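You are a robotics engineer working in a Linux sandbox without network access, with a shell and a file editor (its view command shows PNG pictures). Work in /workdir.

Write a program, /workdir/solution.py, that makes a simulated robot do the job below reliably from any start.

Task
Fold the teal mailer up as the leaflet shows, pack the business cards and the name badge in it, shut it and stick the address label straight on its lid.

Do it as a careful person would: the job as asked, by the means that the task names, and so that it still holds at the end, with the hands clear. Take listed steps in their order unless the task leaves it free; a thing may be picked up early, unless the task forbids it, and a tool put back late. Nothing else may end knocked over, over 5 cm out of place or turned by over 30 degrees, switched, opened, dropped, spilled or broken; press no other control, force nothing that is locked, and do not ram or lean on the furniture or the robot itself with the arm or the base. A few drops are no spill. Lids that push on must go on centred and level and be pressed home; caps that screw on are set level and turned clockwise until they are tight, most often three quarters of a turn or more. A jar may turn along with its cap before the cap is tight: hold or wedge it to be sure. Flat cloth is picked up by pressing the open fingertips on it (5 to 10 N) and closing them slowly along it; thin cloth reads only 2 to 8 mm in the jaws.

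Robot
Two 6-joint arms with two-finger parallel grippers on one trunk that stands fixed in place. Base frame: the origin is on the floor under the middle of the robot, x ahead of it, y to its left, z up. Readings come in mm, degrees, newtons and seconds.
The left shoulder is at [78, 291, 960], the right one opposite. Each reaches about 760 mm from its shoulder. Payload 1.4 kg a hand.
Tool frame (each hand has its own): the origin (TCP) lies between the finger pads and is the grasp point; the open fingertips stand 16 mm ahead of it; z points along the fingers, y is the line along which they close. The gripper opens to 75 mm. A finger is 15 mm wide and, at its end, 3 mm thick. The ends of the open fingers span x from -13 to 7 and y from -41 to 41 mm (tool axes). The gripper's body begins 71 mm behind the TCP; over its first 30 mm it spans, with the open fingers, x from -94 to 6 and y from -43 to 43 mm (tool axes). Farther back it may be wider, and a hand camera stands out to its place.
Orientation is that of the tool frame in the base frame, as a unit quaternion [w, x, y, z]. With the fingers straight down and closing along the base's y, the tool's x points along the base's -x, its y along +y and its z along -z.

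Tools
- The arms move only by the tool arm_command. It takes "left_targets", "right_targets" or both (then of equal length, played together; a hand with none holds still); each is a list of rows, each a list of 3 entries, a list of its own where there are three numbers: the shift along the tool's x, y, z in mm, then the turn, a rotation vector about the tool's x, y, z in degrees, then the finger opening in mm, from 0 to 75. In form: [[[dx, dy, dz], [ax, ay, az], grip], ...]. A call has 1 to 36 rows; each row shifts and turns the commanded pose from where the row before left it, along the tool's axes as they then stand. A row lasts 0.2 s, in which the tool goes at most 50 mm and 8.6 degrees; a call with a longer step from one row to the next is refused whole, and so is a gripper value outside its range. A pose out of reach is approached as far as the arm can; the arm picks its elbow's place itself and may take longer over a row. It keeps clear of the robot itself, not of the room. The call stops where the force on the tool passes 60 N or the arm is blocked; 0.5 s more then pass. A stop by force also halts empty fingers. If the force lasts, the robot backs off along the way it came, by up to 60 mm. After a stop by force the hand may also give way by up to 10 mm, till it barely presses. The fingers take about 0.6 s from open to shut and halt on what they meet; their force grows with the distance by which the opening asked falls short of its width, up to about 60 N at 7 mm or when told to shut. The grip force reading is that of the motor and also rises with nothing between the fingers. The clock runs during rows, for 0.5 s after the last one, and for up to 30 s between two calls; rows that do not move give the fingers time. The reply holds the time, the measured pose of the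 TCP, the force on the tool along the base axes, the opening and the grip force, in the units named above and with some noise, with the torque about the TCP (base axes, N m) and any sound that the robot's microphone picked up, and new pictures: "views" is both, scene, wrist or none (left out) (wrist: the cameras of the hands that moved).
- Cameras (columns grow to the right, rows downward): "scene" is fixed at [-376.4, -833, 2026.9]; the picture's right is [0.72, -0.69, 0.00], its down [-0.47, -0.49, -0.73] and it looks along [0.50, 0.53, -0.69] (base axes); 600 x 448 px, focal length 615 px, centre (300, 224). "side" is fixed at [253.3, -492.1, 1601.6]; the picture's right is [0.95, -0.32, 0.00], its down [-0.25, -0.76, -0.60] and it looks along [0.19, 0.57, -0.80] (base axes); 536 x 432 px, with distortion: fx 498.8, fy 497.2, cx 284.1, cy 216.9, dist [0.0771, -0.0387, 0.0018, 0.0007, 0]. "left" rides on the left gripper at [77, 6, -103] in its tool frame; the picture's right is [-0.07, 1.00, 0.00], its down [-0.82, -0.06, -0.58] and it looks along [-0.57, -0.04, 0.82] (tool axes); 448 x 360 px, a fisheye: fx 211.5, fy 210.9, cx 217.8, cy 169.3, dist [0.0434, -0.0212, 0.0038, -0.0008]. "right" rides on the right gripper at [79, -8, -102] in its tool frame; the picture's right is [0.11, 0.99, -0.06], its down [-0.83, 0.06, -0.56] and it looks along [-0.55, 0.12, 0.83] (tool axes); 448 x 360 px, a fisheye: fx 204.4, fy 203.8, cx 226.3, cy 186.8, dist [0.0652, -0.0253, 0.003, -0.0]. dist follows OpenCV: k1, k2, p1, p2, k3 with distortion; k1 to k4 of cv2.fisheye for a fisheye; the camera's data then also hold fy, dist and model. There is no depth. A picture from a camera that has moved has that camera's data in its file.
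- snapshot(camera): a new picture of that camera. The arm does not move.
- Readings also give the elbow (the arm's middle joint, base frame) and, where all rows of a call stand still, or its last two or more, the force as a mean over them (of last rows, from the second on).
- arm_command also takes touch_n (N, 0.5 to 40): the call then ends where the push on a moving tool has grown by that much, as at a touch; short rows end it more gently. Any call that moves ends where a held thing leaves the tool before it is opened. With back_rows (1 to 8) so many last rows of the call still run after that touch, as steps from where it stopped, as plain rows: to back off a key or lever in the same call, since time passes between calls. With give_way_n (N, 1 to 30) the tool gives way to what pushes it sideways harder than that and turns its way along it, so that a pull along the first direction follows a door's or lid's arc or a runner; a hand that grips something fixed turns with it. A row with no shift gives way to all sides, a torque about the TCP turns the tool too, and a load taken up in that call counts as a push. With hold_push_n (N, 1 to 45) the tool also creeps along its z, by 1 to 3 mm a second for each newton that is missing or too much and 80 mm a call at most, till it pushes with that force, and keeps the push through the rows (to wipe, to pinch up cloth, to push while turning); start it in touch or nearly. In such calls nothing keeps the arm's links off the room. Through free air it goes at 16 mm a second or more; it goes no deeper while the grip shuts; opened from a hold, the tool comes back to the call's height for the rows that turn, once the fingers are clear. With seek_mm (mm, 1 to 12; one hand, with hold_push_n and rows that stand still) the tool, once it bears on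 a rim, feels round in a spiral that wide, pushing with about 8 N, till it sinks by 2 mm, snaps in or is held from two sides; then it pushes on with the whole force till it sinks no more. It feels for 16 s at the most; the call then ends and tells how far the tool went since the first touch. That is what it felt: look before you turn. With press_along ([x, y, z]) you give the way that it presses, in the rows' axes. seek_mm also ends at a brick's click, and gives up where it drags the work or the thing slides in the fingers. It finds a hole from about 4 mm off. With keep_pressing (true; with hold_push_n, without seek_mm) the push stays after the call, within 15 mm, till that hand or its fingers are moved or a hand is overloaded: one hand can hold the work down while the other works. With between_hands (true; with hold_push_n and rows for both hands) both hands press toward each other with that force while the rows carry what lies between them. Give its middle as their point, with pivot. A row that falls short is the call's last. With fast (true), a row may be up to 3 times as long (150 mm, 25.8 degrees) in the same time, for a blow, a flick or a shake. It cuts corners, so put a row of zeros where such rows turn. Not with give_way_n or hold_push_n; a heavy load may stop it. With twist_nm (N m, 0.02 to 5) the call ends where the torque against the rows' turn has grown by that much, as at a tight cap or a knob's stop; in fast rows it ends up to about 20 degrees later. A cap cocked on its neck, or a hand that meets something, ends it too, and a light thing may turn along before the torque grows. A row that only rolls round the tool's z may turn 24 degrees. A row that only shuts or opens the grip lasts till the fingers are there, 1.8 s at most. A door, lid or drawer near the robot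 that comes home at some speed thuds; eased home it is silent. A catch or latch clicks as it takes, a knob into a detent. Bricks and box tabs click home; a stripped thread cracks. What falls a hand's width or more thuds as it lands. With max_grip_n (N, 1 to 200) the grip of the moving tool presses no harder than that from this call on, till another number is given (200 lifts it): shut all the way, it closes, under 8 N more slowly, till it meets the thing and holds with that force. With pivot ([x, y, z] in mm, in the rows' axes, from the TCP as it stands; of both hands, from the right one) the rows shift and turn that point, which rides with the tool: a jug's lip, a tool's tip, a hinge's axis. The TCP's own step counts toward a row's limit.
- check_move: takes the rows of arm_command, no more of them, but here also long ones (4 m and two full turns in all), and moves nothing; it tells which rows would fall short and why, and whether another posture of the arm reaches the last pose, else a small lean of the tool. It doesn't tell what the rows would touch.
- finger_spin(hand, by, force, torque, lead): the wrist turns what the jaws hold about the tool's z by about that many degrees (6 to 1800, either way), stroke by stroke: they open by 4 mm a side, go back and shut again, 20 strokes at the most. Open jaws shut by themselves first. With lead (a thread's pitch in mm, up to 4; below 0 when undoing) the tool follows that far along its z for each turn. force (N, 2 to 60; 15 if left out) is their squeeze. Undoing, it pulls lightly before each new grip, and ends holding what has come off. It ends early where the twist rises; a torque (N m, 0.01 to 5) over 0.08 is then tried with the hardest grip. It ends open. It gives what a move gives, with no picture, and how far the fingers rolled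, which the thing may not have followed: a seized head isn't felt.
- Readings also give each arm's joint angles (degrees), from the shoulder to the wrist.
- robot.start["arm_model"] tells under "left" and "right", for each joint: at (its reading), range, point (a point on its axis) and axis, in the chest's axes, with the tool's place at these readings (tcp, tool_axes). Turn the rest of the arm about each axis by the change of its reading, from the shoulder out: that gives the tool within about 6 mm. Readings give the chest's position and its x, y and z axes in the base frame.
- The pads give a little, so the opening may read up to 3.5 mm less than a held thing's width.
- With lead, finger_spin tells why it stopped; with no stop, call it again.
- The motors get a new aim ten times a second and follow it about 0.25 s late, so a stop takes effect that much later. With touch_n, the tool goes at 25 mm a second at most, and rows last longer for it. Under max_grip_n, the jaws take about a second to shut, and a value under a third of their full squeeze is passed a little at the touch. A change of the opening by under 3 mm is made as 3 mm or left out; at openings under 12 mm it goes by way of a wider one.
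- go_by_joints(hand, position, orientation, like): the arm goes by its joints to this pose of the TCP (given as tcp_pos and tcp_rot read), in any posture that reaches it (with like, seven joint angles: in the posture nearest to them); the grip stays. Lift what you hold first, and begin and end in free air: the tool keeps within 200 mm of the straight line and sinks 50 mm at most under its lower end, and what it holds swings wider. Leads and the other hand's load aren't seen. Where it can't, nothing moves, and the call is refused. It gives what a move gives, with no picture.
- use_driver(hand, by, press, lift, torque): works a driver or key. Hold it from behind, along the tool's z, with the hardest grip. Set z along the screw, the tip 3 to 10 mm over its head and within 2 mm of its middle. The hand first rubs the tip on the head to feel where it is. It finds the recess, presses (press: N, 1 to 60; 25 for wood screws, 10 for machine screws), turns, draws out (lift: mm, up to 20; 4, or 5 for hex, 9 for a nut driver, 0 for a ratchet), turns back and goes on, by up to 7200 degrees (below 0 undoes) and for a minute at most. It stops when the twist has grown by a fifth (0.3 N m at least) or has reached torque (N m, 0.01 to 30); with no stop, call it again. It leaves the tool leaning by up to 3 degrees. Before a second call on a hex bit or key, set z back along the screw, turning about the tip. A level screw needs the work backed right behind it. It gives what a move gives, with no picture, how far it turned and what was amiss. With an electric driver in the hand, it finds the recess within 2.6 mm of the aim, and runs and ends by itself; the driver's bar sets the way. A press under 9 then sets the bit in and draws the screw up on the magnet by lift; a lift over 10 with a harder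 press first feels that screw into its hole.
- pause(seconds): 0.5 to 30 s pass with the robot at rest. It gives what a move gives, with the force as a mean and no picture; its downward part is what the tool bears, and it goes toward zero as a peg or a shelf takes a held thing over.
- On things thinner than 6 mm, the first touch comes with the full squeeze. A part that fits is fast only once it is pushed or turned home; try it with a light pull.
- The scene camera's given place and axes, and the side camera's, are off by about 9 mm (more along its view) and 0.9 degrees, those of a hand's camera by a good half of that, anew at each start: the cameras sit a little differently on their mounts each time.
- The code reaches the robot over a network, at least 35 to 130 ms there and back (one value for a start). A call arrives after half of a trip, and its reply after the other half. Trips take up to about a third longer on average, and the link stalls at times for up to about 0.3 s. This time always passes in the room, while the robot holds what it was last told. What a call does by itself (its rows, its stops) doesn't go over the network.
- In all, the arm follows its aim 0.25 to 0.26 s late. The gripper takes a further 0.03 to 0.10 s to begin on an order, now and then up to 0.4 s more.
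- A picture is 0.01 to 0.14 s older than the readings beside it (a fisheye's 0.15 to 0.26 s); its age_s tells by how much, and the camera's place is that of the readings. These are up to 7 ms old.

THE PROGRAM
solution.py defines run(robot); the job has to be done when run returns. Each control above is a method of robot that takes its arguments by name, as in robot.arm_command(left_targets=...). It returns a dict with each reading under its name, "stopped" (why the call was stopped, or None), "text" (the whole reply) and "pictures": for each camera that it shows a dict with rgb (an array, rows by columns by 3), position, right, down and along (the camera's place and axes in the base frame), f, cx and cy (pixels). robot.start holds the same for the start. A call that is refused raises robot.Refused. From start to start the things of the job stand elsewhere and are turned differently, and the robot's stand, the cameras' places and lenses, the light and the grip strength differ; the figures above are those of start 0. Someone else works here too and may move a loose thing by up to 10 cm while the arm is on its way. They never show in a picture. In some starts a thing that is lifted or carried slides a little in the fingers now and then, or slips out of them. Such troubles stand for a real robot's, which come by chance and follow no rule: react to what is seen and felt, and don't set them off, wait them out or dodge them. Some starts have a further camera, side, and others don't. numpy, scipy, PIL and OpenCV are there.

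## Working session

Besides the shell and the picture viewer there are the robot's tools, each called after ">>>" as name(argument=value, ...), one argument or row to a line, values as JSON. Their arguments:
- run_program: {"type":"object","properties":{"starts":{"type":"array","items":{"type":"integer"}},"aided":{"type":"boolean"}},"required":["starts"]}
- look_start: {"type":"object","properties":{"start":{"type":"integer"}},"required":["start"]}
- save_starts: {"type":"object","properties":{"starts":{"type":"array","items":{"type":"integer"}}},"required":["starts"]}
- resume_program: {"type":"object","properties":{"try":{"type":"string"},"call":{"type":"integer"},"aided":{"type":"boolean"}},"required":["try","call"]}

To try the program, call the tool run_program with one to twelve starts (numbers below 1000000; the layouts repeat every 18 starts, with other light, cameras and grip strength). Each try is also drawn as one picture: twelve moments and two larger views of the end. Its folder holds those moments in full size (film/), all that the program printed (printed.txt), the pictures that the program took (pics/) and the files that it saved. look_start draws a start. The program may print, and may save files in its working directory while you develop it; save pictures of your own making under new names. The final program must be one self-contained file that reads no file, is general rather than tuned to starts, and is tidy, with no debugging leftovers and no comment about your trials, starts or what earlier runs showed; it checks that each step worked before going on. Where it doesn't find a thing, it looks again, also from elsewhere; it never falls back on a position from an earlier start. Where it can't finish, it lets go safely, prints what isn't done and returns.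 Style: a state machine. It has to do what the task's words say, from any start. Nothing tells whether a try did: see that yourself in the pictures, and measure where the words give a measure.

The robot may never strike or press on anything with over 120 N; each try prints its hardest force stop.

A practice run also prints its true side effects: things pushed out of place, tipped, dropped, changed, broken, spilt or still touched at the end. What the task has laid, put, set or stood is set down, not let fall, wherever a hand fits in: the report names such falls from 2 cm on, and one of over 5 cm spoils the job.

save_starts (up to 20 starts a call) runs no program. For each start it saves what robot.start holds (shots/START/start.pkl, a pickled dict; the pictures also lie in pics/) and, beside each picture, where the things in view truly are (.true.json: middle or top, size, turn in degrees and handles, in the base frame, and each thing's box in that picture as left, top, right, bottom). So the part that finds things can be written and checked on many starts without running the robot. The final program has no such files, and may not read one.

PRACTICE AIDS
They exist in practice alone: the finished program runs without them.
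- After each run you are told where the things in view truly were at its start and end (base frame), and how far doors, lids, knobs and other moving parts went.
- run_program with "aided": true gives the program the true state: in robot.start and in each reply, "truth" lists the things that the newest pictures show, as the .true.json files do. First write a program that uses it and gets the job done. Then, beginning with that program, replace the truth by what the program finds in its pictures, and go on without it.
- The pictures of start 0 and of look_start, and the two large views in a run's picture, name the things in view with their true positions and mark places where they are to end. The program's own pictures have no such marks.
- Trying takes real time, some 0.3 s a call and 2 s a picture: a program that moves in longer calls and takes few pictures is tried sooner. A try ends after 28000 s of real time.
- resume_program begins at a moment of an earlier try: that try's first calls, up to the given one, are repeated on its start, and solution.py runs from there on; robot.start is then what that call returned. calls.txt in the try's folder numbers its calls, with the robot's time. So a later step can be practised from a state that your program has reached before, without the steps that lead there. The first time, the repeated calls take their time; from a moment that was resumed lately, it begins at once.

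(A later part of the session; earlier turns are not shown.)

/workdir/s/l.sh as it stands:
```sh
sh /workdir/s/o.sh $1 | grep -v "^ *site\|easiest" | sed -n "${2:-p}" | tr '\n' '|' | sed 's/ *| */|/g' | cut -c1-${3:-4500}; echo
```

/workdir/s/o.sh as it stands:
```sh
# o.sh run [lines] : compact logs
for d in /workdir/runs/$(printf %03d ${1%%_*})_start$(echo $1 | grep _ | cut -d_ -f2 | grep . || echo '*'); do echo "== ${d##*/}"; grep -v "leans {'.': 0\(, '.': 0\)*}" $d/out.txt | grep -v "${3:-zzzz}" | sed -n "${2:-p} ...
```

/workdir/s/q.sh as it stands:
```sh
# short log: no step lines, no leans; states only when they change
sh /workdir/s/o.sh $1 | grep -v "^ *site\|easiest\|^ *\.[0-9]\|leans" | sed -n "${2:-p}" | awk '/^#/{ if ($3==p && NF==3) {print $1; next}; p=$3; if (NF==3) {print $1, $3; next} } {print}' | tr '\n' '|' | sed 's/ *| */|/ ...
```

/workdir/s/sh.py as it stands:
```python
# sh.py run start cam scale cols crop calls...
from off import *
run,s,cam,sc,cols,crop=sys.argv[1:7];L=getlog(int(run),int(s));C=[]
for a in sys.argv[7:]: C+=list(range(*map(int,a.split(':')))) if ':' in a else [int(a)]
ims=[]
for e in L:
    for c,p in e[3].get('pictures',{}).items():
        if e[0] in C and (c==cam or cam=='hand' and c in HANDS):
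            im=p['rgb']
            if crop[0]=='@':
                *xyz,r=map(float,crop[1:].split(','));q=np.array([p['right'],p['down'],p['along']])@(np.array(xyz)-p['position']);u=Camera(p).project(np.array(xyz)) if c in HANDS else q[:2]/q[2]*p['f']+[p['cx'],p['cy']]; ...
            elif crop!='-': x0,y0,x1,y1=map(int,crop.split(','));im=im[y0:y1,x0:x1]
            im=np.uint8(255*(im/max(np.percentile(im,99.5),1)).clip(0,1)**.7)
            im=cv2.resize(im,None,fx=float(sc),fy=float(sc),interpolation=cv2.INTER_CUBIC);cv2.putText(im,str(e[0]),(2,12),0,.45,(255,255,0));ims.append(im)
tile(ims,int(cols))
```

>>> run_program(
  starts=[254,269],
  aided=true,
)

```text
start 254: the program ran to its end; ended at 747 s after 355 calls; force stops 0; side effects: none; picture: runs/146_start254/film.png
truly, at the start (base frame, mm): teal mailer middle [524.0, 171.0, 745.0], turned 109.0 degrees; business cards middle [495.0, -233.0, 752.0], turned -18.0 degrees; teal mailer inside top [521.0, 170.0, 746.0], turned 109.0 degrees; name badge middle [444.0, -78.0, 752.0], turned 55.0 degrees; address label middle [407.0, 435.0, 819.0], turned -75.0 degrees; teal mailer right lid wing middle [328.0, 223.0, 745.0], turned to 0.0 degrees (shut 90.0, open 0.0); teal mailer right back ear middle [406.0, 260.0, 745.0], turned to 0.0 degrees (shut 90.0, open 0.0); teal mailer lid middle [367.0, 116.0, 745.0], turned to -0.0 degrees (shut 90.0, open 0.0); teal mailer back wall middle [445.0, 144.0, 745.0], turned to -0.0 degrees (shut 90.0, open 0.0); teal mailer tuck flap middle [292.0, 90.0, 745.0], turned to -0.0 degrees (shut 90.0, open 0.0); teal mailer right outer wall middle [481.0, 294.0, 745.0], turned to -0.0 degrees (shut 90.0, open 0.0); teal mailer right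 wall top middle [471.0, 324.0, 745.0], turned to 0.0 degrees (shut 90.0, open 0.0); teal mailer right inner wall middle [461.0, 353.0, 745.0], turned to 0.0 degrees (shut 90.0, open 0.0); teal mailer left lid wing middle [403.0, 8.0, 745.0], turned to 0.0 degrees (shut 90.0, open 0.0); teal mailer left back ear middle [487.0, 28.0, 745.0], turned to 0.0 degrees (shut 90.0, open 0.0); label feeder middle [450.0, 446.0, 781.0], turned -75.0 degrees
truly, at the end (base frame, mm): teal mailer middle [371.0, 18.0, 745.0], turned -82.0 degrees; business cards middle [390.0, -530.0, 752.0], turned -35.0 degrees; teal mailer inside top [375.0, 19.0, 746.0], turned -82.0 degrees; name badge middle [507.0, -231.0, 752.0], turned 9.0 degrees; address label middle [407.0, 435.0, 819.0], turned -75.0 degrees; teal mailer left lid wing middle [494.0, 151.0, 818.0], turned to 1.3 degrees (shut 90.0, open 0.0); teal mailer tuck flap middle [570.0, 47.0, 869.0], turned to 0.9 degrees (shut 90.0, open 0.0); teal mailer lid middle [510.0, 38.0, 817.0], turned to 0.4 degrees (shut 90.0, open 0.0); teal mailer left back ear middle [428.0, 150.0, 762.0], turned to 0.3 degrees (shut 90.0, open 0.0); teal mailer right lid wing middle [527.0, -75.0, 818.0], turned to 0.4 degrees (shut 90.0, open 0.0); teal mailer back wall middle [447.0, 29.0, 763.0], turned to 39.8 degrees (shut 90.0, open 0.0); teal mailer left outer wall middle [352.0, 147.0, 745.0], turned to 0.2 degrees (shut 90.0, open 0.0); teal mailer left front ear middle [294.0, 131.0, 772.0], turned to -6.1 degrees (shut 90.0, open 0.0); teal mailer right back ear middle [464.0, -92.0, 762.0], turned to -0.6 degrees (shut 90.0, open 0.0); teal mailer right front ear middle [329.0, -112.0, 772.0], turned to -6.1 degrees (shut 90.0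, open 0.0); teal mailer left wall top middle [348.0, 178.0, 745.0], turned to 0.2 degrees (shut 90.0, open 0.0)
truly, parts that move: teal mailer right lid wing turns from 90 (shut) to 0 (open) degrees: 0 at the start, -5.7 to 5.7 on the way, 0.4 at the end; teal mailer right back ear turns from 90 (shut) to 0 (open) degrees: 0 at the start, -2.3 to 0.1 on the way, -0.6 at the end; teal mailer lid turns from 90 (shut) to 0 (open) degrees: -0 at the start, -0 to 9.4 on the way, 0.4 at the end; teal mailer back wall turns from 90 (shut) to 0 (open) degrees: -0 at the start, -0.1 to 82.8 on the way, 39.8 at the end; teal mailer tuck flap turns from 90 (shut) to 0 (open) degrees: -0 at the start, -0 to 0.9 on the way, 0.9 at the end; teal mailer right outer wall turns from 90 (shut) to 0 (open) degrees: -0 at the start, -0 to 0.1 on the way, 0 at the end; teal mailer right wall top turns from 90 (shut) to 0 (open) degrees: 0 at the start, 0 to 0 on the way, 0 at the end; teal mailer right inner wall turns from 90 (shut) to 0 (open) degrees: 0 at the start, 0 to 0 on the way, -0 at the end

start 269: the program ran to its end; ended at 763 s after 316 calls; force stops 0; side effects: none; picture: runs/146_start269/film.png
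truly, at the start (base frame, mm): teal mailer middle [468.0, -237.0, 748.0], turned -114.0 degrees; business cards middle [374.0, -532.0, 756.0], turned 155.0 degrees; teal mailer inside top [472.0, -239.0, 749.0], turned -114.0 degrees; name badge middle [618.0, -514.0, 755.0], turned 102.0 degrees; address label middle [693.0, 33.0, 822.0], turned -90.0 degrees; teal mailer right front ear middle [343.0, -315.0, 748.0], turned to -0.0 degrees (shut 90.0, open 0.0); teal mailer right inner wall middle [389.0, -413.0, 748.0], turned to 0.0 degrees (shut 90.0, open 0.0); teal mailer right wall top middle [402.0, -384.0, 748.0], turned to 0.0 degrees (shut 90.0, open 0.0); teal mailer right outer wall middle [415.0, -356.0, 748.0], turned to 0.0 degrees (shut 90.0, open 0.0); teal mailer left front ear middle [443.0, -92.0, 748.0], turned to -0.0 degrees (shut 90.0, open 0.0); teal mailer right back ear middle [493.0, -383.0, 748.0], turned to 0.0 degrees (shut 90.0, open 0.0); teal mailer front wall middle [392.0, -203.0, 748.0], turned to 0.0 degrees (shut 90.0, open 0.0); teal mailer left outer wall middle [521.0, -119.0, 748.0], turned to 0.0 degrees (shut 90.0, open 0.0); teal mailer left wall top middle [534.0, -90.0, 748.0], turned to 0.0 degrees (shut 90.0, open 0.0); teal mailer left inner wall middle [547.0, -62.0, 748.0], turned to 0.0 degrees (shut 90.0, open 0.0); teal mailer back wall middle [545.0, -272.0, 748.0], turned to -0.0 degrees (shut 90.0, open 0.0)
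truly, at the end (base frame, mm): teal mailer middle [481.0, -50.0, 748.0], turned -98.0 degrees; business cards middle [374.0, -532.0, 756.0], turned 155.0 degrees; teal mailer inside top [485.0, -50.0, 749.0], turned -98.0 degrees; name badge middle [527.0, -532.0, 755.0], turned 153.0 degrees; address label middle [693.0, 33.0, 822.0], turned -90.0 degrees; teal mailer tuck flap middle [528.0, -56.0, 938.0], turned to 0.1 degrees (shut 90.0, open 0.0); teal mailer right lid wing middle [522.0, -170.0, 860.0], turned to 0.3 degrees (shut 90.0, open 0.0); teal mailer lid middle [537.0, -57.0, 859.0], turned to 15.2 degrees (shut 90.0, open 0.0); teal mailer left lid wing middle [552.0, 56.0, 860.0], turned to 0.3 degrees (shut 90.0, open 0.0); teal mailer right front ear middle [427.0, -143.0, 781.0], turned to 86.8 degrees (shut 90.0, open 0.0); teal mailer right back ear middle [503.0, -150.0, 778.0], turned to 93.4 degrees (shut 90.0, open 0.0); teal mailer left front ear middle [453.0, 51.0, 781.0], turned to 94.6 degrees (shut 90.0, open 0.0); teal mailer front wall middle [417.0, -41.0, 775.0], turned to 71.4 degrees (shut 90.0, open 0.0); teal mailer right outer wall middle [464.0, -179.0, 748.0], turned to 0.0 degrees (shut 90.0, open 0.0); teal mailer back wall middle [540.0, -58.0, 777.0], turned to 81.6 degrees (shut 90.0, open 0.0); teal mailer right wall top middle [460.0, -210.0, 748.0], turned to 0.3 degrees (shut 90.0, open 0.0)
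truly, parts that move: teal mailer right front ear turns from 90 (shut) to 0 (open) degrees: -0 at the start, -10.8 to 148.7 on the way, 86.8 at the end; teal mailer right inner wall turns from 90 (shut) to 0 (open) degrees: 0 at the start, 0 to 0.3 on the way, 0.2 at the end; teal mailer right wall top turns from 90 (shut) to 0 (open) degrees: 0 at the start, 0 to 0.3 on the way, 0.3 at the end; teal mailer right outer wall turns from 90 (shut) to 0 (open) degrees: 0 at the start, 0 to 0.3 on the way, 0 at the end; teal mailer left front ear turns from 90 (shut) to 0 (open) degrees: -0 at the start, -10.8 to 158.7 on the way, 94.6 at the end; teal mailer right back ear turns from 90 (shut) to 0 (open) degrees: 0 at the start, -7.2 to 157 on the way, 93.4 at the end; teal mailer front wall turns from 90 (shut) to 0 (open) degrees: 0 at the start, 0 to 143.1 on the way, 71.4 at the end; teal mailer left outer wall turns from 90 (shut) to 0 (open) degrees: 0 at the start, 0 to 1.7 on the way, 0.3 at the end
```

```bash
cd /workdir/s; sh q.sh 146_254 '/lay_out/,$p' 1300 | sed 's/left hand out of reach, approached as far as the arm can/OOR/g; s/g [0-9. ]*|//g'; sh l.sh 146_269 '/fold_back/,$p' 1500| sed 's/g [0-9. ]*|//g'; echo; sed -n '/^#225/,/^#292/p' ../runs/145_start269/out.txt | grep -v " g \|grasp" | cut -c1-110; grep -n "def rdir" -B1 -A12 off.py | head -40; grep -n "pics" sh.py
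```

```text
#144 lay_out_blank|grasp -0.7 56.6 5.6|aside business cards [ 395 -530 762.6] 53.8 14.5|~#166 name badge [395 -70 752] 56 0|lay_out_blank: the name badge moved|#167|T 529,171/109|grasp -0.7 33.6 4.5|aside name badge [ 620 -230 760.6] 41.0 24.9|T 442,61/176|#213|T 344,-3/-100|#234|!#240 OOR: row 4 (row 4: the arm would meet the robot's body; s|lay_out_blank: a pose was out of reach|#240|T 342,-3/-100|M [-0.6 -0.7 -0.2] ?0.00 lfe=-5|!#254 OOR: row 4 (row 4: the arm would meet the robot's body; s|lay_out_blank: a pose was out of reach|#254|T 341,-3/-100|M [-0.6 -0.5 -0.2] ?0.00 lfe=-7|!#267 OOR: row 4 (row 4: the arm would meet the robot's body; s|lay_out_blank: a pose was out of reach|#267|T 341,-1/-100|M [-0.9 -0 -0.2] ?0.00 fr=5 lfe=-9|T 376,1/-84|#288|T 379,2/-84 fr=68|#302|#302 fold_front|T 380,3/-84 fr=88 lfe=-6 rfe=-6|#314|#314 fold_back|grasp -0.7 33.5 5.7|aside name badge [ 515 -230 760.6] 30.5 28.6|T 375,18/-82 fr=84 ba=40|#355|#355 t747 real 743 cpu 76 MB 295|

#198 t410 fold_back|fold_back: the name badge moved|#205 t430 fold_back|T 426,-188,749/-106|grasp -0.7 38.2 6.4|aside name badge [ 515 -530 764.1] 7.4 50.6|T 430,-174,749/-103 ba=41|M [-2.8 1.5 0.1] ?0.02 fr=89|#251 t544 fold_back|T 430,-174,749/-103 fr=67 ba=88 LID=16|#266 t592 fold_back|#266 t592 fold_ears|leans {'l': -12, 'r': -12}|T 426,-173,749/-103 ba=78 lfe=95 lbe=90|M [-1.4 -0.3 0.1] ?0.00 lfe=87|#285 t667 fold_ears|T 470,-47,749/-98 lbe=95|T 471,-48,749/-98 fr=71 ba=82 rfe=87 rbe=93|M [-1 1.2 0.2] ?0.00 rfe=93|#316 t763 fold_ears|#316 t763 fold_sides|#316 t763 real 822 cpu 52 MB 296|


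#225 t448 fold_back
    M 425,-192,749/-106 lfe=7 ro=-4 rt=9
    site 0 False 0.0 [0, 363] 4
    easiest 180 45 6.0
    aside name badge [ 515.  -530.   764.2] 7.2 51.1
    leans {'r': 0, 'l': 0}
    M 426,-173,749/-103 ba=41
#265 t554 fold_back
    site 0 False 0.0 [0, 96] 4
    leans {'r': 0, 'l': 0}
    M 428,-174,749/-102 fr=68 ba=87 LID=16
#278 t599 fold_back
    site 0 False 0.0 [0, 9] 4
    leans {'r': 0, 'l': 0}
    M 432,-174,749/-102 fr=17 LID=33
#291 t644 fold_back
#291 t644 fold_ears
    site 0 (array([485. , -96. , 749.3]), np.float64(-82.0)) 165.0 [522] 4
    leans {'l': 12}
   !#292 left hand out of reach, approached as far as the arm can: row 28 (row 28: the arm would meet the robo
fold_ears: a pose was out of reach
#292 t654 fold_ears
4-np.set_printoptions(precision=2,suppress=True,linewidth=200)
5:def rdir(run,s): return glob.glob(f'/workdir/runs/{run:03d}_start{s}')[0]
6-def starts(run): return sorted(int(d.split('start')[1]) for d in glob.glob(f'/workdir/runs/{run:03d}_start*'))
7-def getlog(run,s,pics=True):
8-    d=rdir(run,s);L=pickle.load(open(d+'/log.pkl','rb'))
9-    if pics:
10-        for c in('left','right','scene','side'):
11-            P=[e[3]['pictures'][c] for e in L if c in e[3].get('pictures',{})];F=sorted(glob.glob(f'{d}/pics/*_{c}.png'))
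12-            for p,f in zip(P[::-1],F[::-1]): p['rgb']=cv2.imread(f)[...,::-1];p['file']=f
13-    return L
14-def getviews(L,arms=None):
15-    arms=arms or {h:Arm(h,L[0][3]) for h in HANDS};V=[];T={}
16-    for n,name,k,r,_ in L:
17-        for t in r.get('truth',[]): T[t['name']]=t
```

```bash
cd /workdir/s; wc -l *.py | tail -40; cat 80_job.py
```

```text
   140 10_head.py
   119 20_arm.py
   131 30_mailer.py
   308 40_vision.py
   106 42_things.py
    57 45_calib.py
    58 50_bench.py
    41 52_map.py
   356 60_motion.py
   190 65_eyes.py
   302 70_moves.py
    78 72_handling.py
   104 74_worker.py
   114 76_shove.py
   505 80_job.py
     7 a.py
    25 chk.py
    24 ct.py
   118 dev.py
    25 dry.py
     8 ed.py
     8 gl.py
    14 gp.py
    12 mkdata.py
    21 mm.py
    47 mock.py
    14 mt.py
    47 off.py
    29 offd.py
     8 pos.py
    15 sh.py
     9 sl.py
    13 tk.py
    10 tr.py
     7 tv.py
     9 und.py
     9 x.py
  3088 total
# ---------------------------------------------------------------------------- the state machine

SITES = np.array(list(itertools.product(np.arange(335, 486, 15.0), np.arange(-240, 241, 24.0), np.arange(-114, -65, 8.0))))
OVERHANG = 21           # of the front wall over the bench's edge, for the first fold
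LABEL_SEATS = shift(20, 0, WALL + CARD) @ turn(Z, np.array([90, -90]))
LABEL_SAG = 6           # degrees by which it hangs from the jaws
CLEARING_TILTS, PACKING_TILTS, OVER_WALL = (20, 30, 10, 0, 38, -10, 45), (36, 32, 40), 68
HOLDING_GRIP = {CARDS: 10, BADGE: 4}       # newtons
STATES = ('survey', 'lay_out_blank', 'fold_front', 'fold_back', 'fold_ears', 'fold_sides', 'pack',
          'fold_wings', 'fold_flap', 'shut', 'press_lid', 'take_label', 'stick_label', 'press_label', 'inspect')
PATIENCE = dict.fromkeys(STATES, 14) | {'lay_out_blank': 30, 'pack': 20}       # visits that a state may have


def cheapest(options):
    return min(options, key=lambda option: option[0])


class Job:
    """Each state is a method that does a part of the job, or sees it done, and names the next state."""

    def __init__(self, robot):
        self.bench = Bench()
        self.hands = Hands(robot, self.bench)
        self.eyes, self.worker = Eyes(self.hands), Worker(self.hands)
        self.slider = Slider(self.worker)
        self.state, self.visits, self.shaken = 'survey', Counter(), False
        self.peaks, self.locked = {}, set()
        self.label_grip = self.label_home = None

    @property
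    def mailer(self):
        return self.bench.mailer

    def run(self):
        while self.state != 'done':
            self.visits[self.state] += 1
            if self.visits[self.state] > PATIENCE[self.state]:
                self.give_up()
                return
            self.advance()

    def advance(self):
        try:
            if self.shaken:
                self.recover()
            self.state = getattr(self, self.state)()
        except Setback as setback:
            print(f'{self.state}: {setback}')
            self.shaken = True

    def recover(self):
        """Frees the hands after a setback and looks at the mailer anew."""
        self.free_hands()
        if self.mailer:
            self.eyes.watch(PANEL)
        if self.hands[RIGHT].load:
            self.lay_aside(self.swept_by(self.mailer.pose[None]))
        self.shaken = False

    def give_up(self):
        print('Not done:', ', '.join(STATES[STATES.index(self.state):]).replace('_', ' '))
        for step in (self.recover, self.return_label, lambda: self.hands.park(LEFT), lambda: self.hands.park(RIGHT)):
            try:
                step()
            except Setback as setback:
                print(f'letting go: {setback}')

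    def free_hands(self):
        if self.hands[RIGHT].has_lost_item():
            item, self.hands[RIGHT].load = self.hands[RIGHT].held(), None
            self.eyes.note(item._replace(pose=shift(*place(item.pose)[:2], self.bench.height + item.size[Z])))
        for hand in sorted(HANDS, key=lambda hand: -place(self.hands[hand].pose)[Z]):
            if self.hands[hand].load is None:
                self.worker.withdraw(hand)
                self.hands[hand].squeeze = FULL_GRIP
            if self.hands[hand].adrift:
                self.hands.realign(hand)

    # ---- choosing where to work

    def loose_items(self):
        return [self.bench.things[name] for name in ITEMS if name not in self.bench.packed]

    def site_costs(self, sites):
        """How poor these places are for the mailer as it is, whatever is to be done there."""
        points = carry(sites, self.mailer.moved(np.eye(4)).edges()[0][::5])
        gaps = self.bench.distance(points, self.bench.movable).min(1)
        crowding = sum(distance_to_block(points, *item.block()).min(1) < 15 for item in self.loose_items())
        return 3 * np.maximum(15 - gaps, 0) + 8 * crowding

    def lanes(self, sites):
        """The room that the mailer at these places leaves the right arm on its way out to the loose items."""
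        points = carry(sites, self.mailer.moved(np.eye(4)).edges()[0][::10])[..., :2]
        way = np.vstack([np.linspace(place(item.pose), SHOULDER[RIGHT], 10)[:4, :2] for item in self.loose_items()])
        return np.min([norm(points - point, axis=-1).min(-1) for point in way], 0)

    def best_site(self, scripts, sites, fits_here, leans=LEANS):
        """The best pose for the mailer (None: where it is) and the best of the scripts to play there."""
        x, y = place(sites)[:, X], place(sites)[:, Y]
        costs = self.site_costs(sites)
        liking = 0.06 * np.abs(x - 395) + 0.025 * np.abs(y) + 0.12 * np.abs(yaw_of(sites) + 90 - 0.6 * atan(y, x))
        order = np.argsort(costs + liking)
        costs += (30 if 20 < self.mailer['back'] < 50 else 10) + 0.5 * liking
        options = []
        for rank, script in enumerate(scripts if fits_here else []):
            options.append((self.worker.judge_at_mailer(script, self.mailer.pose, leans)[0] + 2 * rank, None, rank))
        for few in [order[:90:2]] + np.array_split(order, len(order) // 90 + 1):
            for rank, script in enumerate(scripts):
                totals = costs[few] + self.worker.judge_at_mailer(script, sites[few], leans)[0] + 2 * rank
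                options.append((totals.min(), sites[few[totals.argmin()]], rank))
            total, site, choice = cheapest(options)
            if total < costs.min() + 15:
                break
        LOG('site', choice, site is not None and (place(site), yaw_of(site)), total, [int(o[0]) for o in options if o[1] is None], len(options))
        return site, choice

    def bring_mailer(self, scripts, leans=LEANS, overhang=-10, lane=0):
        """Takes the mailer to where one of the scripts can be played, and tells which."""
        def jutting(poses):
            return -self.bench.inset(carry(poses, [(x, -HALF_DEPTH, 0) for x in (-HALF_WIDTH, HALF_WIDTH)])).min(-1)

        sites = shift(SITES[:, 0], SITES[:, 1], place(self.mailer.pose)[Z]) @ turn(Z, SITES[:, 2])
        sites, fits_here = sites[jutting(sites) < overhang], jutting(self.mailer.pose) < overhang + 10
        if lane:
            lanes = self.lanes(sites)
            lane = min(lane, np.percentile(lanes, 70))
            sites, fits_here = sites[lanes >= lane], fits_here and self.lanes(self.mailer.pose) > lane - 25
        site, choice = self.best_site(scripts, sites, fits_here, leans)
        if site is not None:
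            self.carry_mailer(site)
        return choice

    def work_on_mailer(self, scripts, later=(), leans=LEANS):
        return self.perform(scripts[self.bring_mailer([script + list(later) for script in scripts], leans)], later, leans=leans)

    def perform(self, script, later=(), path=None, leans=LEANS):
        """Makes room for a script and for the mailer's path, and plays the script; gives the hands' leans."""
        frame = self.mailer.pose
        leans = self.worker.judge_at_mailer(script + list(later), frame, leans)[1]
        sweeps = self.worker.sweeps(script, frame, leans)
        self.make_room(np.vstack(list(sweeps.values()) + ([] if path is None else [self.swept_by(path)])))
        for hand in sweeps:
            self.hands.make_way(hand, frame @ key_ways(script, hand)[0] @ turn(Y, leans[hand]))
        LOG('leans', leans)
        self.worker.play(script, frame, leans)
        return leans

    def swept_by(self, path):
        points = carry(path, self.mailer.moved(np.eye(4)).edges()[0][::4]).reshape(-1, 3)
        return np.c_[points, np.full(len(points), 4)]

    def easiest(self, scripts, leans=LEANS):
        return min(scripts, key=lambda script: self.worker.judge_at_mailer(script, self.mailer.pose, leans)[0])

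    def carry_mailer(self, site):
        here = self.mailer.pose
        script = self.easiest([carry_script(hand, self.mailer, inv(here) @ site) for hand in HANDS])
        self.perform(script, path=blend(here, site, np.linspace(0, 1, 8)))
        self.bench.mailer = self.mailer.moved(site)
        self.eyes.watch()

    def make_room(self, spheres):
        """Sets aside the items that lie in the way of these spheres (x, y, z, radius)."""
        for name in [item.name for item in self.loose_items() if item.name in self.bench.movable]:
            if (distance_to_block(spheres[:, :3], *self.bench.things[name].block()) - spheres[:, 3]).min() < 10:
                self.bench.vain_tries[name] += 1
                self.set_aside(name, spheres)
                self.bench.vain_tries[name] = 0

    # ---- handling the items

    def is_inside(self, item):
        return len(self.locked) == 2 and (np.abs(place(inv(self.mailer.pose) @ item.pose)[:2]) < (HALF_WIDTH, HALF_DEPTH)).all()

    def find_loose(self, name):
        """Looks for an item. One that proves to lie in the box is noted as packed, and None is given."""
        self.hands.park(LEFT)
        item = self.eyes.find(name, RIGHT)
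        if not self.is_inside(item):
            return item
        self.bench.packed[name] = self.bench.things.pop(name)._replace(pose=inv(self.mailer.pose) @ item.pose)
        return None

    def grip_costs(self, item, poses, tilts):
        """The grips (half turn, tilt) with these tilts, and how hard each is with the item at each of these poses."""
        grips = list(itertools.product((0, 180), tilts))
        ignoring = (item.name, MAILER) if self.mailer['front'] < 20 else (item.name,)
        return grips, np.array([tilts.index(tilt) + self.worker.judge(pick_script(RIGHT, item, on_item(item, half_turn, tilt)), poses, ignoring)[0]
                                for half_turn, tilt in grips])

    def pick_up(self, item, tilts):
        """Picks an item up, if a grip with one of these tilts is in reach; tells whether one was."""
        grips, costs = self.grip_costs(item, item.pose, tilts)
        half_turn, tilt = grips[costs.argmin()]
        LOG('easiest', half_turn, tilt, costs.min())
        if costs.min() > 20:
            return False
        arm, (hover, lower) = self.hands[RIGHT], pick_script(RIGHT, item, on_item(item, half_turn, tilt))
        self.worker.play([hover], item.pose)
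        if not self.eyes.still_there(item.name, RIGHT):
            raise Setback(f'the {item.name} moved')
        self.worker.play([lower], item.pose)
        self.hands.grasp(RIGHT, item.size[Y], HOLDING_GRIP[item.name])
        arm.load = item._replace(pose=inv(on_item(item, 0, tilt)))
        del self.bench.things[item.name]
        self.hands.follow(RIGHT, [Way(shift(0, 0, 45) @ arm.aim.pose, arm.aim.grip)])
        return True

    def put_down(self, seat, depth):
        arm = self.hands[RIGHT]
        *lower, leave = put_script(RIGHT, arm.aim.grip, inv(arm.load.pose), depth)
        self.worker.play(lower, seat)
        self.eyes.note(arm.load._replace(pose=seat))
        arm.load = None
        self.worker.play([leave], seat)
        arm.squeeze = FULL_GRIP

    def best_rake(self, item):
        """The cost, script and frame of the best way to draw an item to where it can be gripped."""
        headings = np.arange(0, 360, 10.0)
        frames, options = rake_frames(item, headings), []
        for length in (50, 100):
            paths = shift(*(-np.linspace(0.4 * length, length + 15, 5)[:, None] * frames[:, None, :3, 0]).T) @ item.pose
            outline = np.vstack([item._replace(pose=np.eye(4)).corners()[1::2], np.zeros(3)])
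            points = carry(paths, outline)
            room = np.minimum(self.bench.distance(points, (item.name,)), self.bench.inset(points) - 15).min((0, 2))
            ends = shift(*-length * frames[:, :3, 0].T) @ item.pose
            costs = (3 * np.maximum(8 - room, 0) + 0.4 * np.minimum(self.grip_costs(item, ends, CLEARING_TILTS)[1].min(0), 60)
                     + 0.1 * np.maximum(norm((place(ends) - SHOULDER[RIGHT])[:, :2], axis=1) - 480, 0) + 3 * np.abs(sin(2 * headings)))
            for tilt, roll in itertools.product(range(0, 61, 5), (0, 90, -90, 180)):
                script = rake_script(RIGHT, length, tilt, roll)
                totals = costs + self.worker.judge(script, frames, (item.name,))[0] + abs(tilt - 10) / 8
                options.append((totals.min(), script, frames[totals.argmin()]))
        return cheapest(options)

    def set_aside(self, name, spheres):
        """Lays an item where it is easy to pick up and clear of these spheres."""
        for _ in range(5):
            item = self.find_loose(name)
            if item is None:
                return
            if self.pick_up(item, CLEARING_TILTS):
                self.lay_aside(spheres)
                return
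            neighbours = [other.name for other in self.loose_items() if other.name != name and apart(other.pose, item.pose)[0] < 200]
            cost, script, frame = self.best_rake(item)
            LOG('rake', cost, place(item.pose), yaw_of(frame), place(script[1].ways[-1].pose)[X])
            if cost > 25 and neighbours and self.pick_up(self.eyes.find(neighbours[0], RIGHT), CLEARING_TILTS):
                self.lay_aside(np.vstack([spheres, np.r_[place(item.pose), 150]]))
            elif cost < 90:
                self.worker.play(script, frame)
                self.eyes.note(item._replace(pose=shift(*place(self.hands[RIGHT].pose - frame)[:2], 0) @ item.pose))
            else:
                break
        raise Setback(f'the {name} cannot be picked up')

    def lay_aside(self, spheres):
        item = self.hands[RIGHT].load
        spots = level_points(np.arange(260, 640, 15.0), np.arange(-620, 60, 15.0), self.bench.height + item.size[Z]).reshape(-1, 3)
        out = (spots - SHOULDER[RIGHT]) * [1, 1, 0]
        seats = shift(*spots.T) @ turn(Z, atan(out[:, Y], out[:, X]))
        corners = carry(seats, item._replace(pose=np.eye(4)).corners()[1::2])
        low = spheres[spheres[:, Z] - spheres[:, 3] < self.bench.height + 40]
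        room = np.min([self.bench.distance(corners).min(1), self.bench.distance(spots) - 25, self.bench.inset(corners).min(1) + 15,
                       [(distance_to_block(low[:, :3], seat, item.size / 2) - low[:, 3]).min() for seat in seats]], 0)
        costs = (0.03 * np.maximum(55 - room, 0) ** 2 + 0.04 * np.abs(norm(out, axis=1) - 430) + 0.04 * np.abs(spots[:, Y] + 440)
                 + self.worker.judge(put_script(RIGHT, item.size[Y], inv(item.pose), 35), seats, ())[0])
        LOG('aside', item.name, spots[costs.argmin()], costs.min(), room[costs.argmin()])
        self.put_down(seats[costs.argmin()], 35)

    def lay_strains(self, grip, sites):
        """How hard it is to lay the label with this grip, from the front and from the back."""
        return self.worker.judge(sum(lay_script(LEFT, *grip), []), sites[..., None, :, :] @ LABEL_SEATS, (MAILER,))[0]

    def return_label(self):
        if self.hands[LEFT].load:
            self.worker.play(sum(lay_script(LEFT, *self.label_grip), []), self.label_home)
            self.hands[LEFT].load = None

    def lock_side(self, hand, leans):
        """Levers on a rolled side wall till its tabs click, and lets it go."""
        arm, clicks = self.hands[hand], self.hands.clicks
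        for _ in range(4):
            self.worker.play([squeeze_step(hand, min(arm.width + 3.5, 20))], self.mailer.pose, leans)
            if arm.width < 6.8:
                break
        for step in lever_steps(hand):
            home = self.hands.clicks >= clicks + 2
            self.worker.play([step], self.mailer.pose, leans)
            if home or apart(arm.pose, arm.aim.pose)[0] > 90:
                break
        self.hands.wait(6)
        slid = place(arm.pose - self.mailer.pose @ astride_side(hand, 98, 29, 0))
        self.bench.mailer = self.mailer.moved(shift(*slid[:2], 0) @ self.mailer.pose)
        self.hands.let_go(hand, 18)
        self.worker.play(leave_side(hand, arm.width), self.mailer.pose, leans)

    def next_peak(self, crease, usual, wanted, most):
        """How far to overbend a crease: as usual at first, then by what the last bend fell short."""
        if crease in self.peaks and self.mailer[crease] > wanted - 30:
            usual = max(usual, self.peaks[crease] + (wanted - self.mailer[crease]) / SPRING)
        self.peaks[crease] = min(usual, most)
        return self.peaks[crease]

    # ---- the states

    def survey(self):
        self.eyes.survey()
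        return 'lay_out_blank'

    def lay_out_blank(self):
        """Slides the blank till its front wall juts out over the bench's edge, and makes the first fold."""
        def overhangs(poses):
            return -self.bench.inset(carry(poses, [(x, -HALF_DEPTH - WALL, 0) for x in (-50, 50)]))

        if self.mailer['front'] > 50:
            return 'fold_front'
        facing_edge = turn(Z, yaw_of(self.bench.corner) - 90)
        sites = shift(400, np.arange(-260, 261, 10.0), place(self.mailer.pose)[Z]) @ facing_edge
        sites = sites @ shift(0, overhangs(sites).mean(1) - OVERHANG, 0)
        scripts = [first_fold_script(hand, self.mailer, tilt) for tilt in (30, 26, 22, 19) for hand in HANDS]
        here = overhangs(self.mailer.pose)
        ready = here.min() > 14 or (self.mailer['front'] > 30 and abs(wrap(yaw_of(self.mailer.pose) + 90)) < 40)
        site, choice = self.best_site(scripts, sites, ready, LEANS[:3])
        if site is None:
            self.perform(scripts[choice], leans=LEANS[:3])
            self.eyes.watch(['front'])
        else:
            short = max(OVERHANG - here.min(), 0) * (apart(site, self.mailer.pose)[0] < 30 and here.min() > 0)
            path = self.slider.path(site @ shift(0, -short, 0))
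            self.make_room(self.swept_by(path) + [0, 0, 0, 10])
            self.slider.slide(path)
            self.eyes.watch()
        return 'lay_out_blank'

    def fold_front(self):
        if self.mailer['front'] > 84 or self.peaks.get('front') == 165:
            return 'fold_back'
        peak = self.next_peak('front', 149, 89, 165)
        self.work_on_mailer([front_script(hand, self.mailer, peak) for hand in HANDS])
        self.eyes.watch(['front'])
        return 'fold_front'

    def fold_back(self):
        if self.mailer['back'] > 87 or (self.mailer['back'] > 75 and self.peaks.get('back') == 165):
            return 'fold_ears'
        if self.mailer['back'] < 28:
            scripts = [lift_lid_script(hand, self.mailer) for hand in (RIGHT, LEFT)]
            sequels = [back_script(hand, self.mailer.folded({'back': 40}), 152) for hand in (RIGHT, LEFT)]
            self.perform(scripts[self.bring_mailer([script + sequel for script, sequel in zip(scripts, sequels)])])
        else:
            peak = self.next_peak('back', 152, 92, 165)
            self.work_on_mailer([back_script(hand, self.mailer, peak) for hand in (RIGHT, LEFT)])
        self.eyes.watch(['back', 'lid', 'front'])
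        return 'fold_back'

    def fold_ears(self):
        for hand in HANDS:
            peaks = {end: self.next_peak(f'{hand} {end} ear', usual, 93, 162) for end, usual in (('back', 154), ('front', 144))
                     if hand not in self.locked and self.mailer[f'{hand} {end} ear'] < 84}
            if peaks:
                self.work_on_mailer([ears_script(hand, self.mailer, peaks)])
                self.eyes.watch([f'{hand} back ear', f'{hand} front ear'])
                return 'fold_ears'
        self.eyes.fixed.update(name for name in PANEL if name.endswith('ear'))
        return 'fold_sides'

    def fold_sides(self):
        if not self.locked and self.mailer['back'] < 83.5 and self.visits['fold_sides'] % 2:
            self.work_on_mailer([back_script(hand, self.mailer) for hand in (RIGHT, LEFT)])
            self.eyes.watch(['back'])
            return 'fold_sides'
        for hand in (RIGHT, LEFT):
            if hand not in self.locked:
                clicks = self.hands.clicks
                script = straddle_side(hand) if self.mailer[f'{hand} outer'] > 73 else side_script(hand, self.mailer)
                self.lock_side(hand, self.work_on_mailer([script], lever_steps(hand)[:3], LEANS[:3]))
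                self.eyes.watch([f'{hand} {part}' for part in ('outer', 'top', 'inner')])
                if self.hands.clicks > clicks and self.mailer[f'{hand} outer'] > 73:
                    self.locked.add(hand)
                    self.eyes.fixed.update(locked_side(hand))
                    self.bench.mailer = self.mailer.folded(locked_side(hand))
                return 'fold_sides'
        return 'pack'

    def pack(self):
        if not self.loose_items():
            return 'fold_wings'
        item = self.loose_items()[0]
        seat, room = seat_in_mailer(item), 15 * self.visits['pack']
        if not self.is_inside(item):
            script = put_script(RIGHT, item.size[Y], on_item(item, 0, PACKING_TILTS[0]), OVER_WALL, seat)
            self.bring_mailer([script], NO_LEAN, lane=60 + room)
        item = self.find_loose(item.name)
        if item and self.pick_up(item, PACKING_TILTS):
            self.eyes.watch()
            self.hands.park(LEFT)
            self.put_down(self.mailer.pose @ seat, OVER_WALL)
            self.eyes.watch()
        elif item:
            self.set_aside(item.name, self.swept_by(self.mailer.pose[None]) + [0, 0, 0, room])
        return 'pack'

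    def fold_wings(self):
        for hand in HANDS:
            if self.mailer[f'{hand} wing'] < 92:
                self.work_on_mailer([wing_script(hand, self.mailer, self.next_peak(f'{hand} wing', 174, 98, 195))])
                self.eyes.watch([f'{hand} wing'])
                return 'fold_wings'
        return 'fold_flap'

    def fold_flap(self):
        if self.mailer['flap'] > 45:
            return 'shut'
        self.work_on_mailer([flap_script(hand, self.mailer, 110) for hand in HANDS])
        self.eyes.watch(['flap'])
        return 'fold_flap'

    def shut(self):
        """Tucks the flap in. Under a lid that hangs ajar the box can't be carried, so then it stays where it is."""
        if self.mailer['lid'] > 70:
            return 'press_lid'
        scripts = [shut_script(hand, self.mailer) for hand in (RIGHT, LEFT)]
        ajar = self.mailer['lid'] > 25
        self.perform(self.easiest(scripts, NO_LEAN) if ajar else scripts[self.bring_mailer(scripts, NO_LEAN, overhang=4)], leans=NO_LEAN)
        self.eyes.watch(['lid', 'flap'])
        return 'shut'

    def press_lid(self):
        if self.mailer['lid'] > 84 or self.visits['press_lid'] > 2:
            return 'take_label'
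        self.perform(self.easiest([[press_step(hand, 0, -36, 8)] for hand in (RIGHT, LEFT)]))
        self.eyes.watch(['lid', 'flap'])
        return 'shut'

    def take_label(self):
        """Peels the label off; where it could not be laid then, the box is first pushed farther out."""
        self.hands.park(RIGHT)
        label = self.eyes.find(LABEL, LEFT)
        pushes = np.array([0, 25, 40, 55, 70, 85, 100])
        sites = self.mailer.pose @ shift(0, pushes, 0)
        pinning = self.worker.judge(sum(pin_steps(RIGHT, LABEL_SEATS[0]), []), sites, (MAILER,))[0]
        site_costs, options = pinning + (pushes > 0) * (14 + 0.1 * pushes + self.site_costs(sites)), []
        for swing, side in itertools.product(range(-75, 76, 15), (1, -1)):
            costs = self.lay_strains((swing, side), sites).min(1) + site_costs + 0.25 * abs(swing)
            for pitch in range(30, 56, 5):
                peel = peel_script(LEFT, swing, pitch, side)
                strain = self.worker.judge(peel, label.pose, (LABEL,))[0] + 0.4 * (pitch - 30)
                options.append((costs.min() + strain, pushes[costs.argmin()], peel, swing, side))
        _, push, peel, swing, side = cheapest(options)
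        LOG('label', _, push, swing, side, self.lay_strains((swing, side), self.mailer.pose), self.worker.judge(peel, label.pose, (LABEL,))[0])
        if push:
            self.perform(self.easiest([push_script(hand, push) for hand in HANDS]), leans=LEANS[:3])
            self.bench.mailer = self.mailer.moved(self.mailer.pose @ shift(0, push, 0))
            self.eyes.watch()
            return 'take_label'
        self.worker.play(peel, label.pose)
        if self.eyes.still_there(LABEL, LEFT):
            raise Setback('the label has stayed on the feeder')
        self.hands[LEFT].load = label._replace(pose=inv(on_label(-27, 0, swing, -LABEL_SAG, side)))
        self.label_grip, self.label_home = (swing, side), self.bench.things.pop(LABEL).pose
        return 'stick_label'

    def stick_label(self):
        if self.hands[LEFT].load is None:
            return 'press_label'
        seat = LABEL_SEATS[self.lay_strains(self.label_grip, self.mailer.pose).argmin()]
        hover, lay, leave = lay_script(LEFT, *self.label_grip)
        self.worker.play(hover, self.mailer.pose @ seat)
        self.eyes.watch()
        frame = self.mailer.pose @ seat @ inv(self.eyes.slip_of_label(LEFT))
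        self.worker.play(hover + lay, frame)
        self.eyes.note(Thing(STUCK_LABEL, self.mailer.pose @ seat, 1.0))
        self.hands[LEFT].load = None
        pin, unpin = pin_steps(RIGHT, seat)
        try:
            self.worker.play(pin, self.mailer.pose)
        finally:
            self.worker.play(leave, frame)
        self.worker.play(unpin, self.mailer.pose)
        return 'press_label'

    def press_label(self):
        self.hands.park(LEFT)
        seat = inv(self.mailer.pose) @ self.eyes.find(STUCK_LABEL, RIGHT).pose
        spots = carry(seat, [(-5, 0, 0), (-28, -16, 0), (-28, 16, 0), (28, 16, 0), (28, -16, 0)])
        self.perform(self.easiest([[press_step(hand, x, y, 5) for x, y, _ in spots] for hand in (RIGHT, LEFT)]))
        return 'inspect'

    def inspect(self):
        label = self.eyes.find(STUCK_LABEL, RIGHT)
        self.eyes.watch(['lid'])
        for hand in HANDS:
            self.hands.park(hand)
        if self.mailer['lid'] < 80:
            print('Not done: the lid has come open.')
        askew = wrap(yaw_of(label.pose) - yaw_of(self.mailer.pose), 90)
        LOG('askew', askew, place(inv(self.mailer.pose) @ label.pose))
        if abs(askew) > 8:
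            print(f'Not done: the label sits {abs(askew):.0f} degrees askew.')
        return 'done'


def run(robot):
    Job(robot).run()
```

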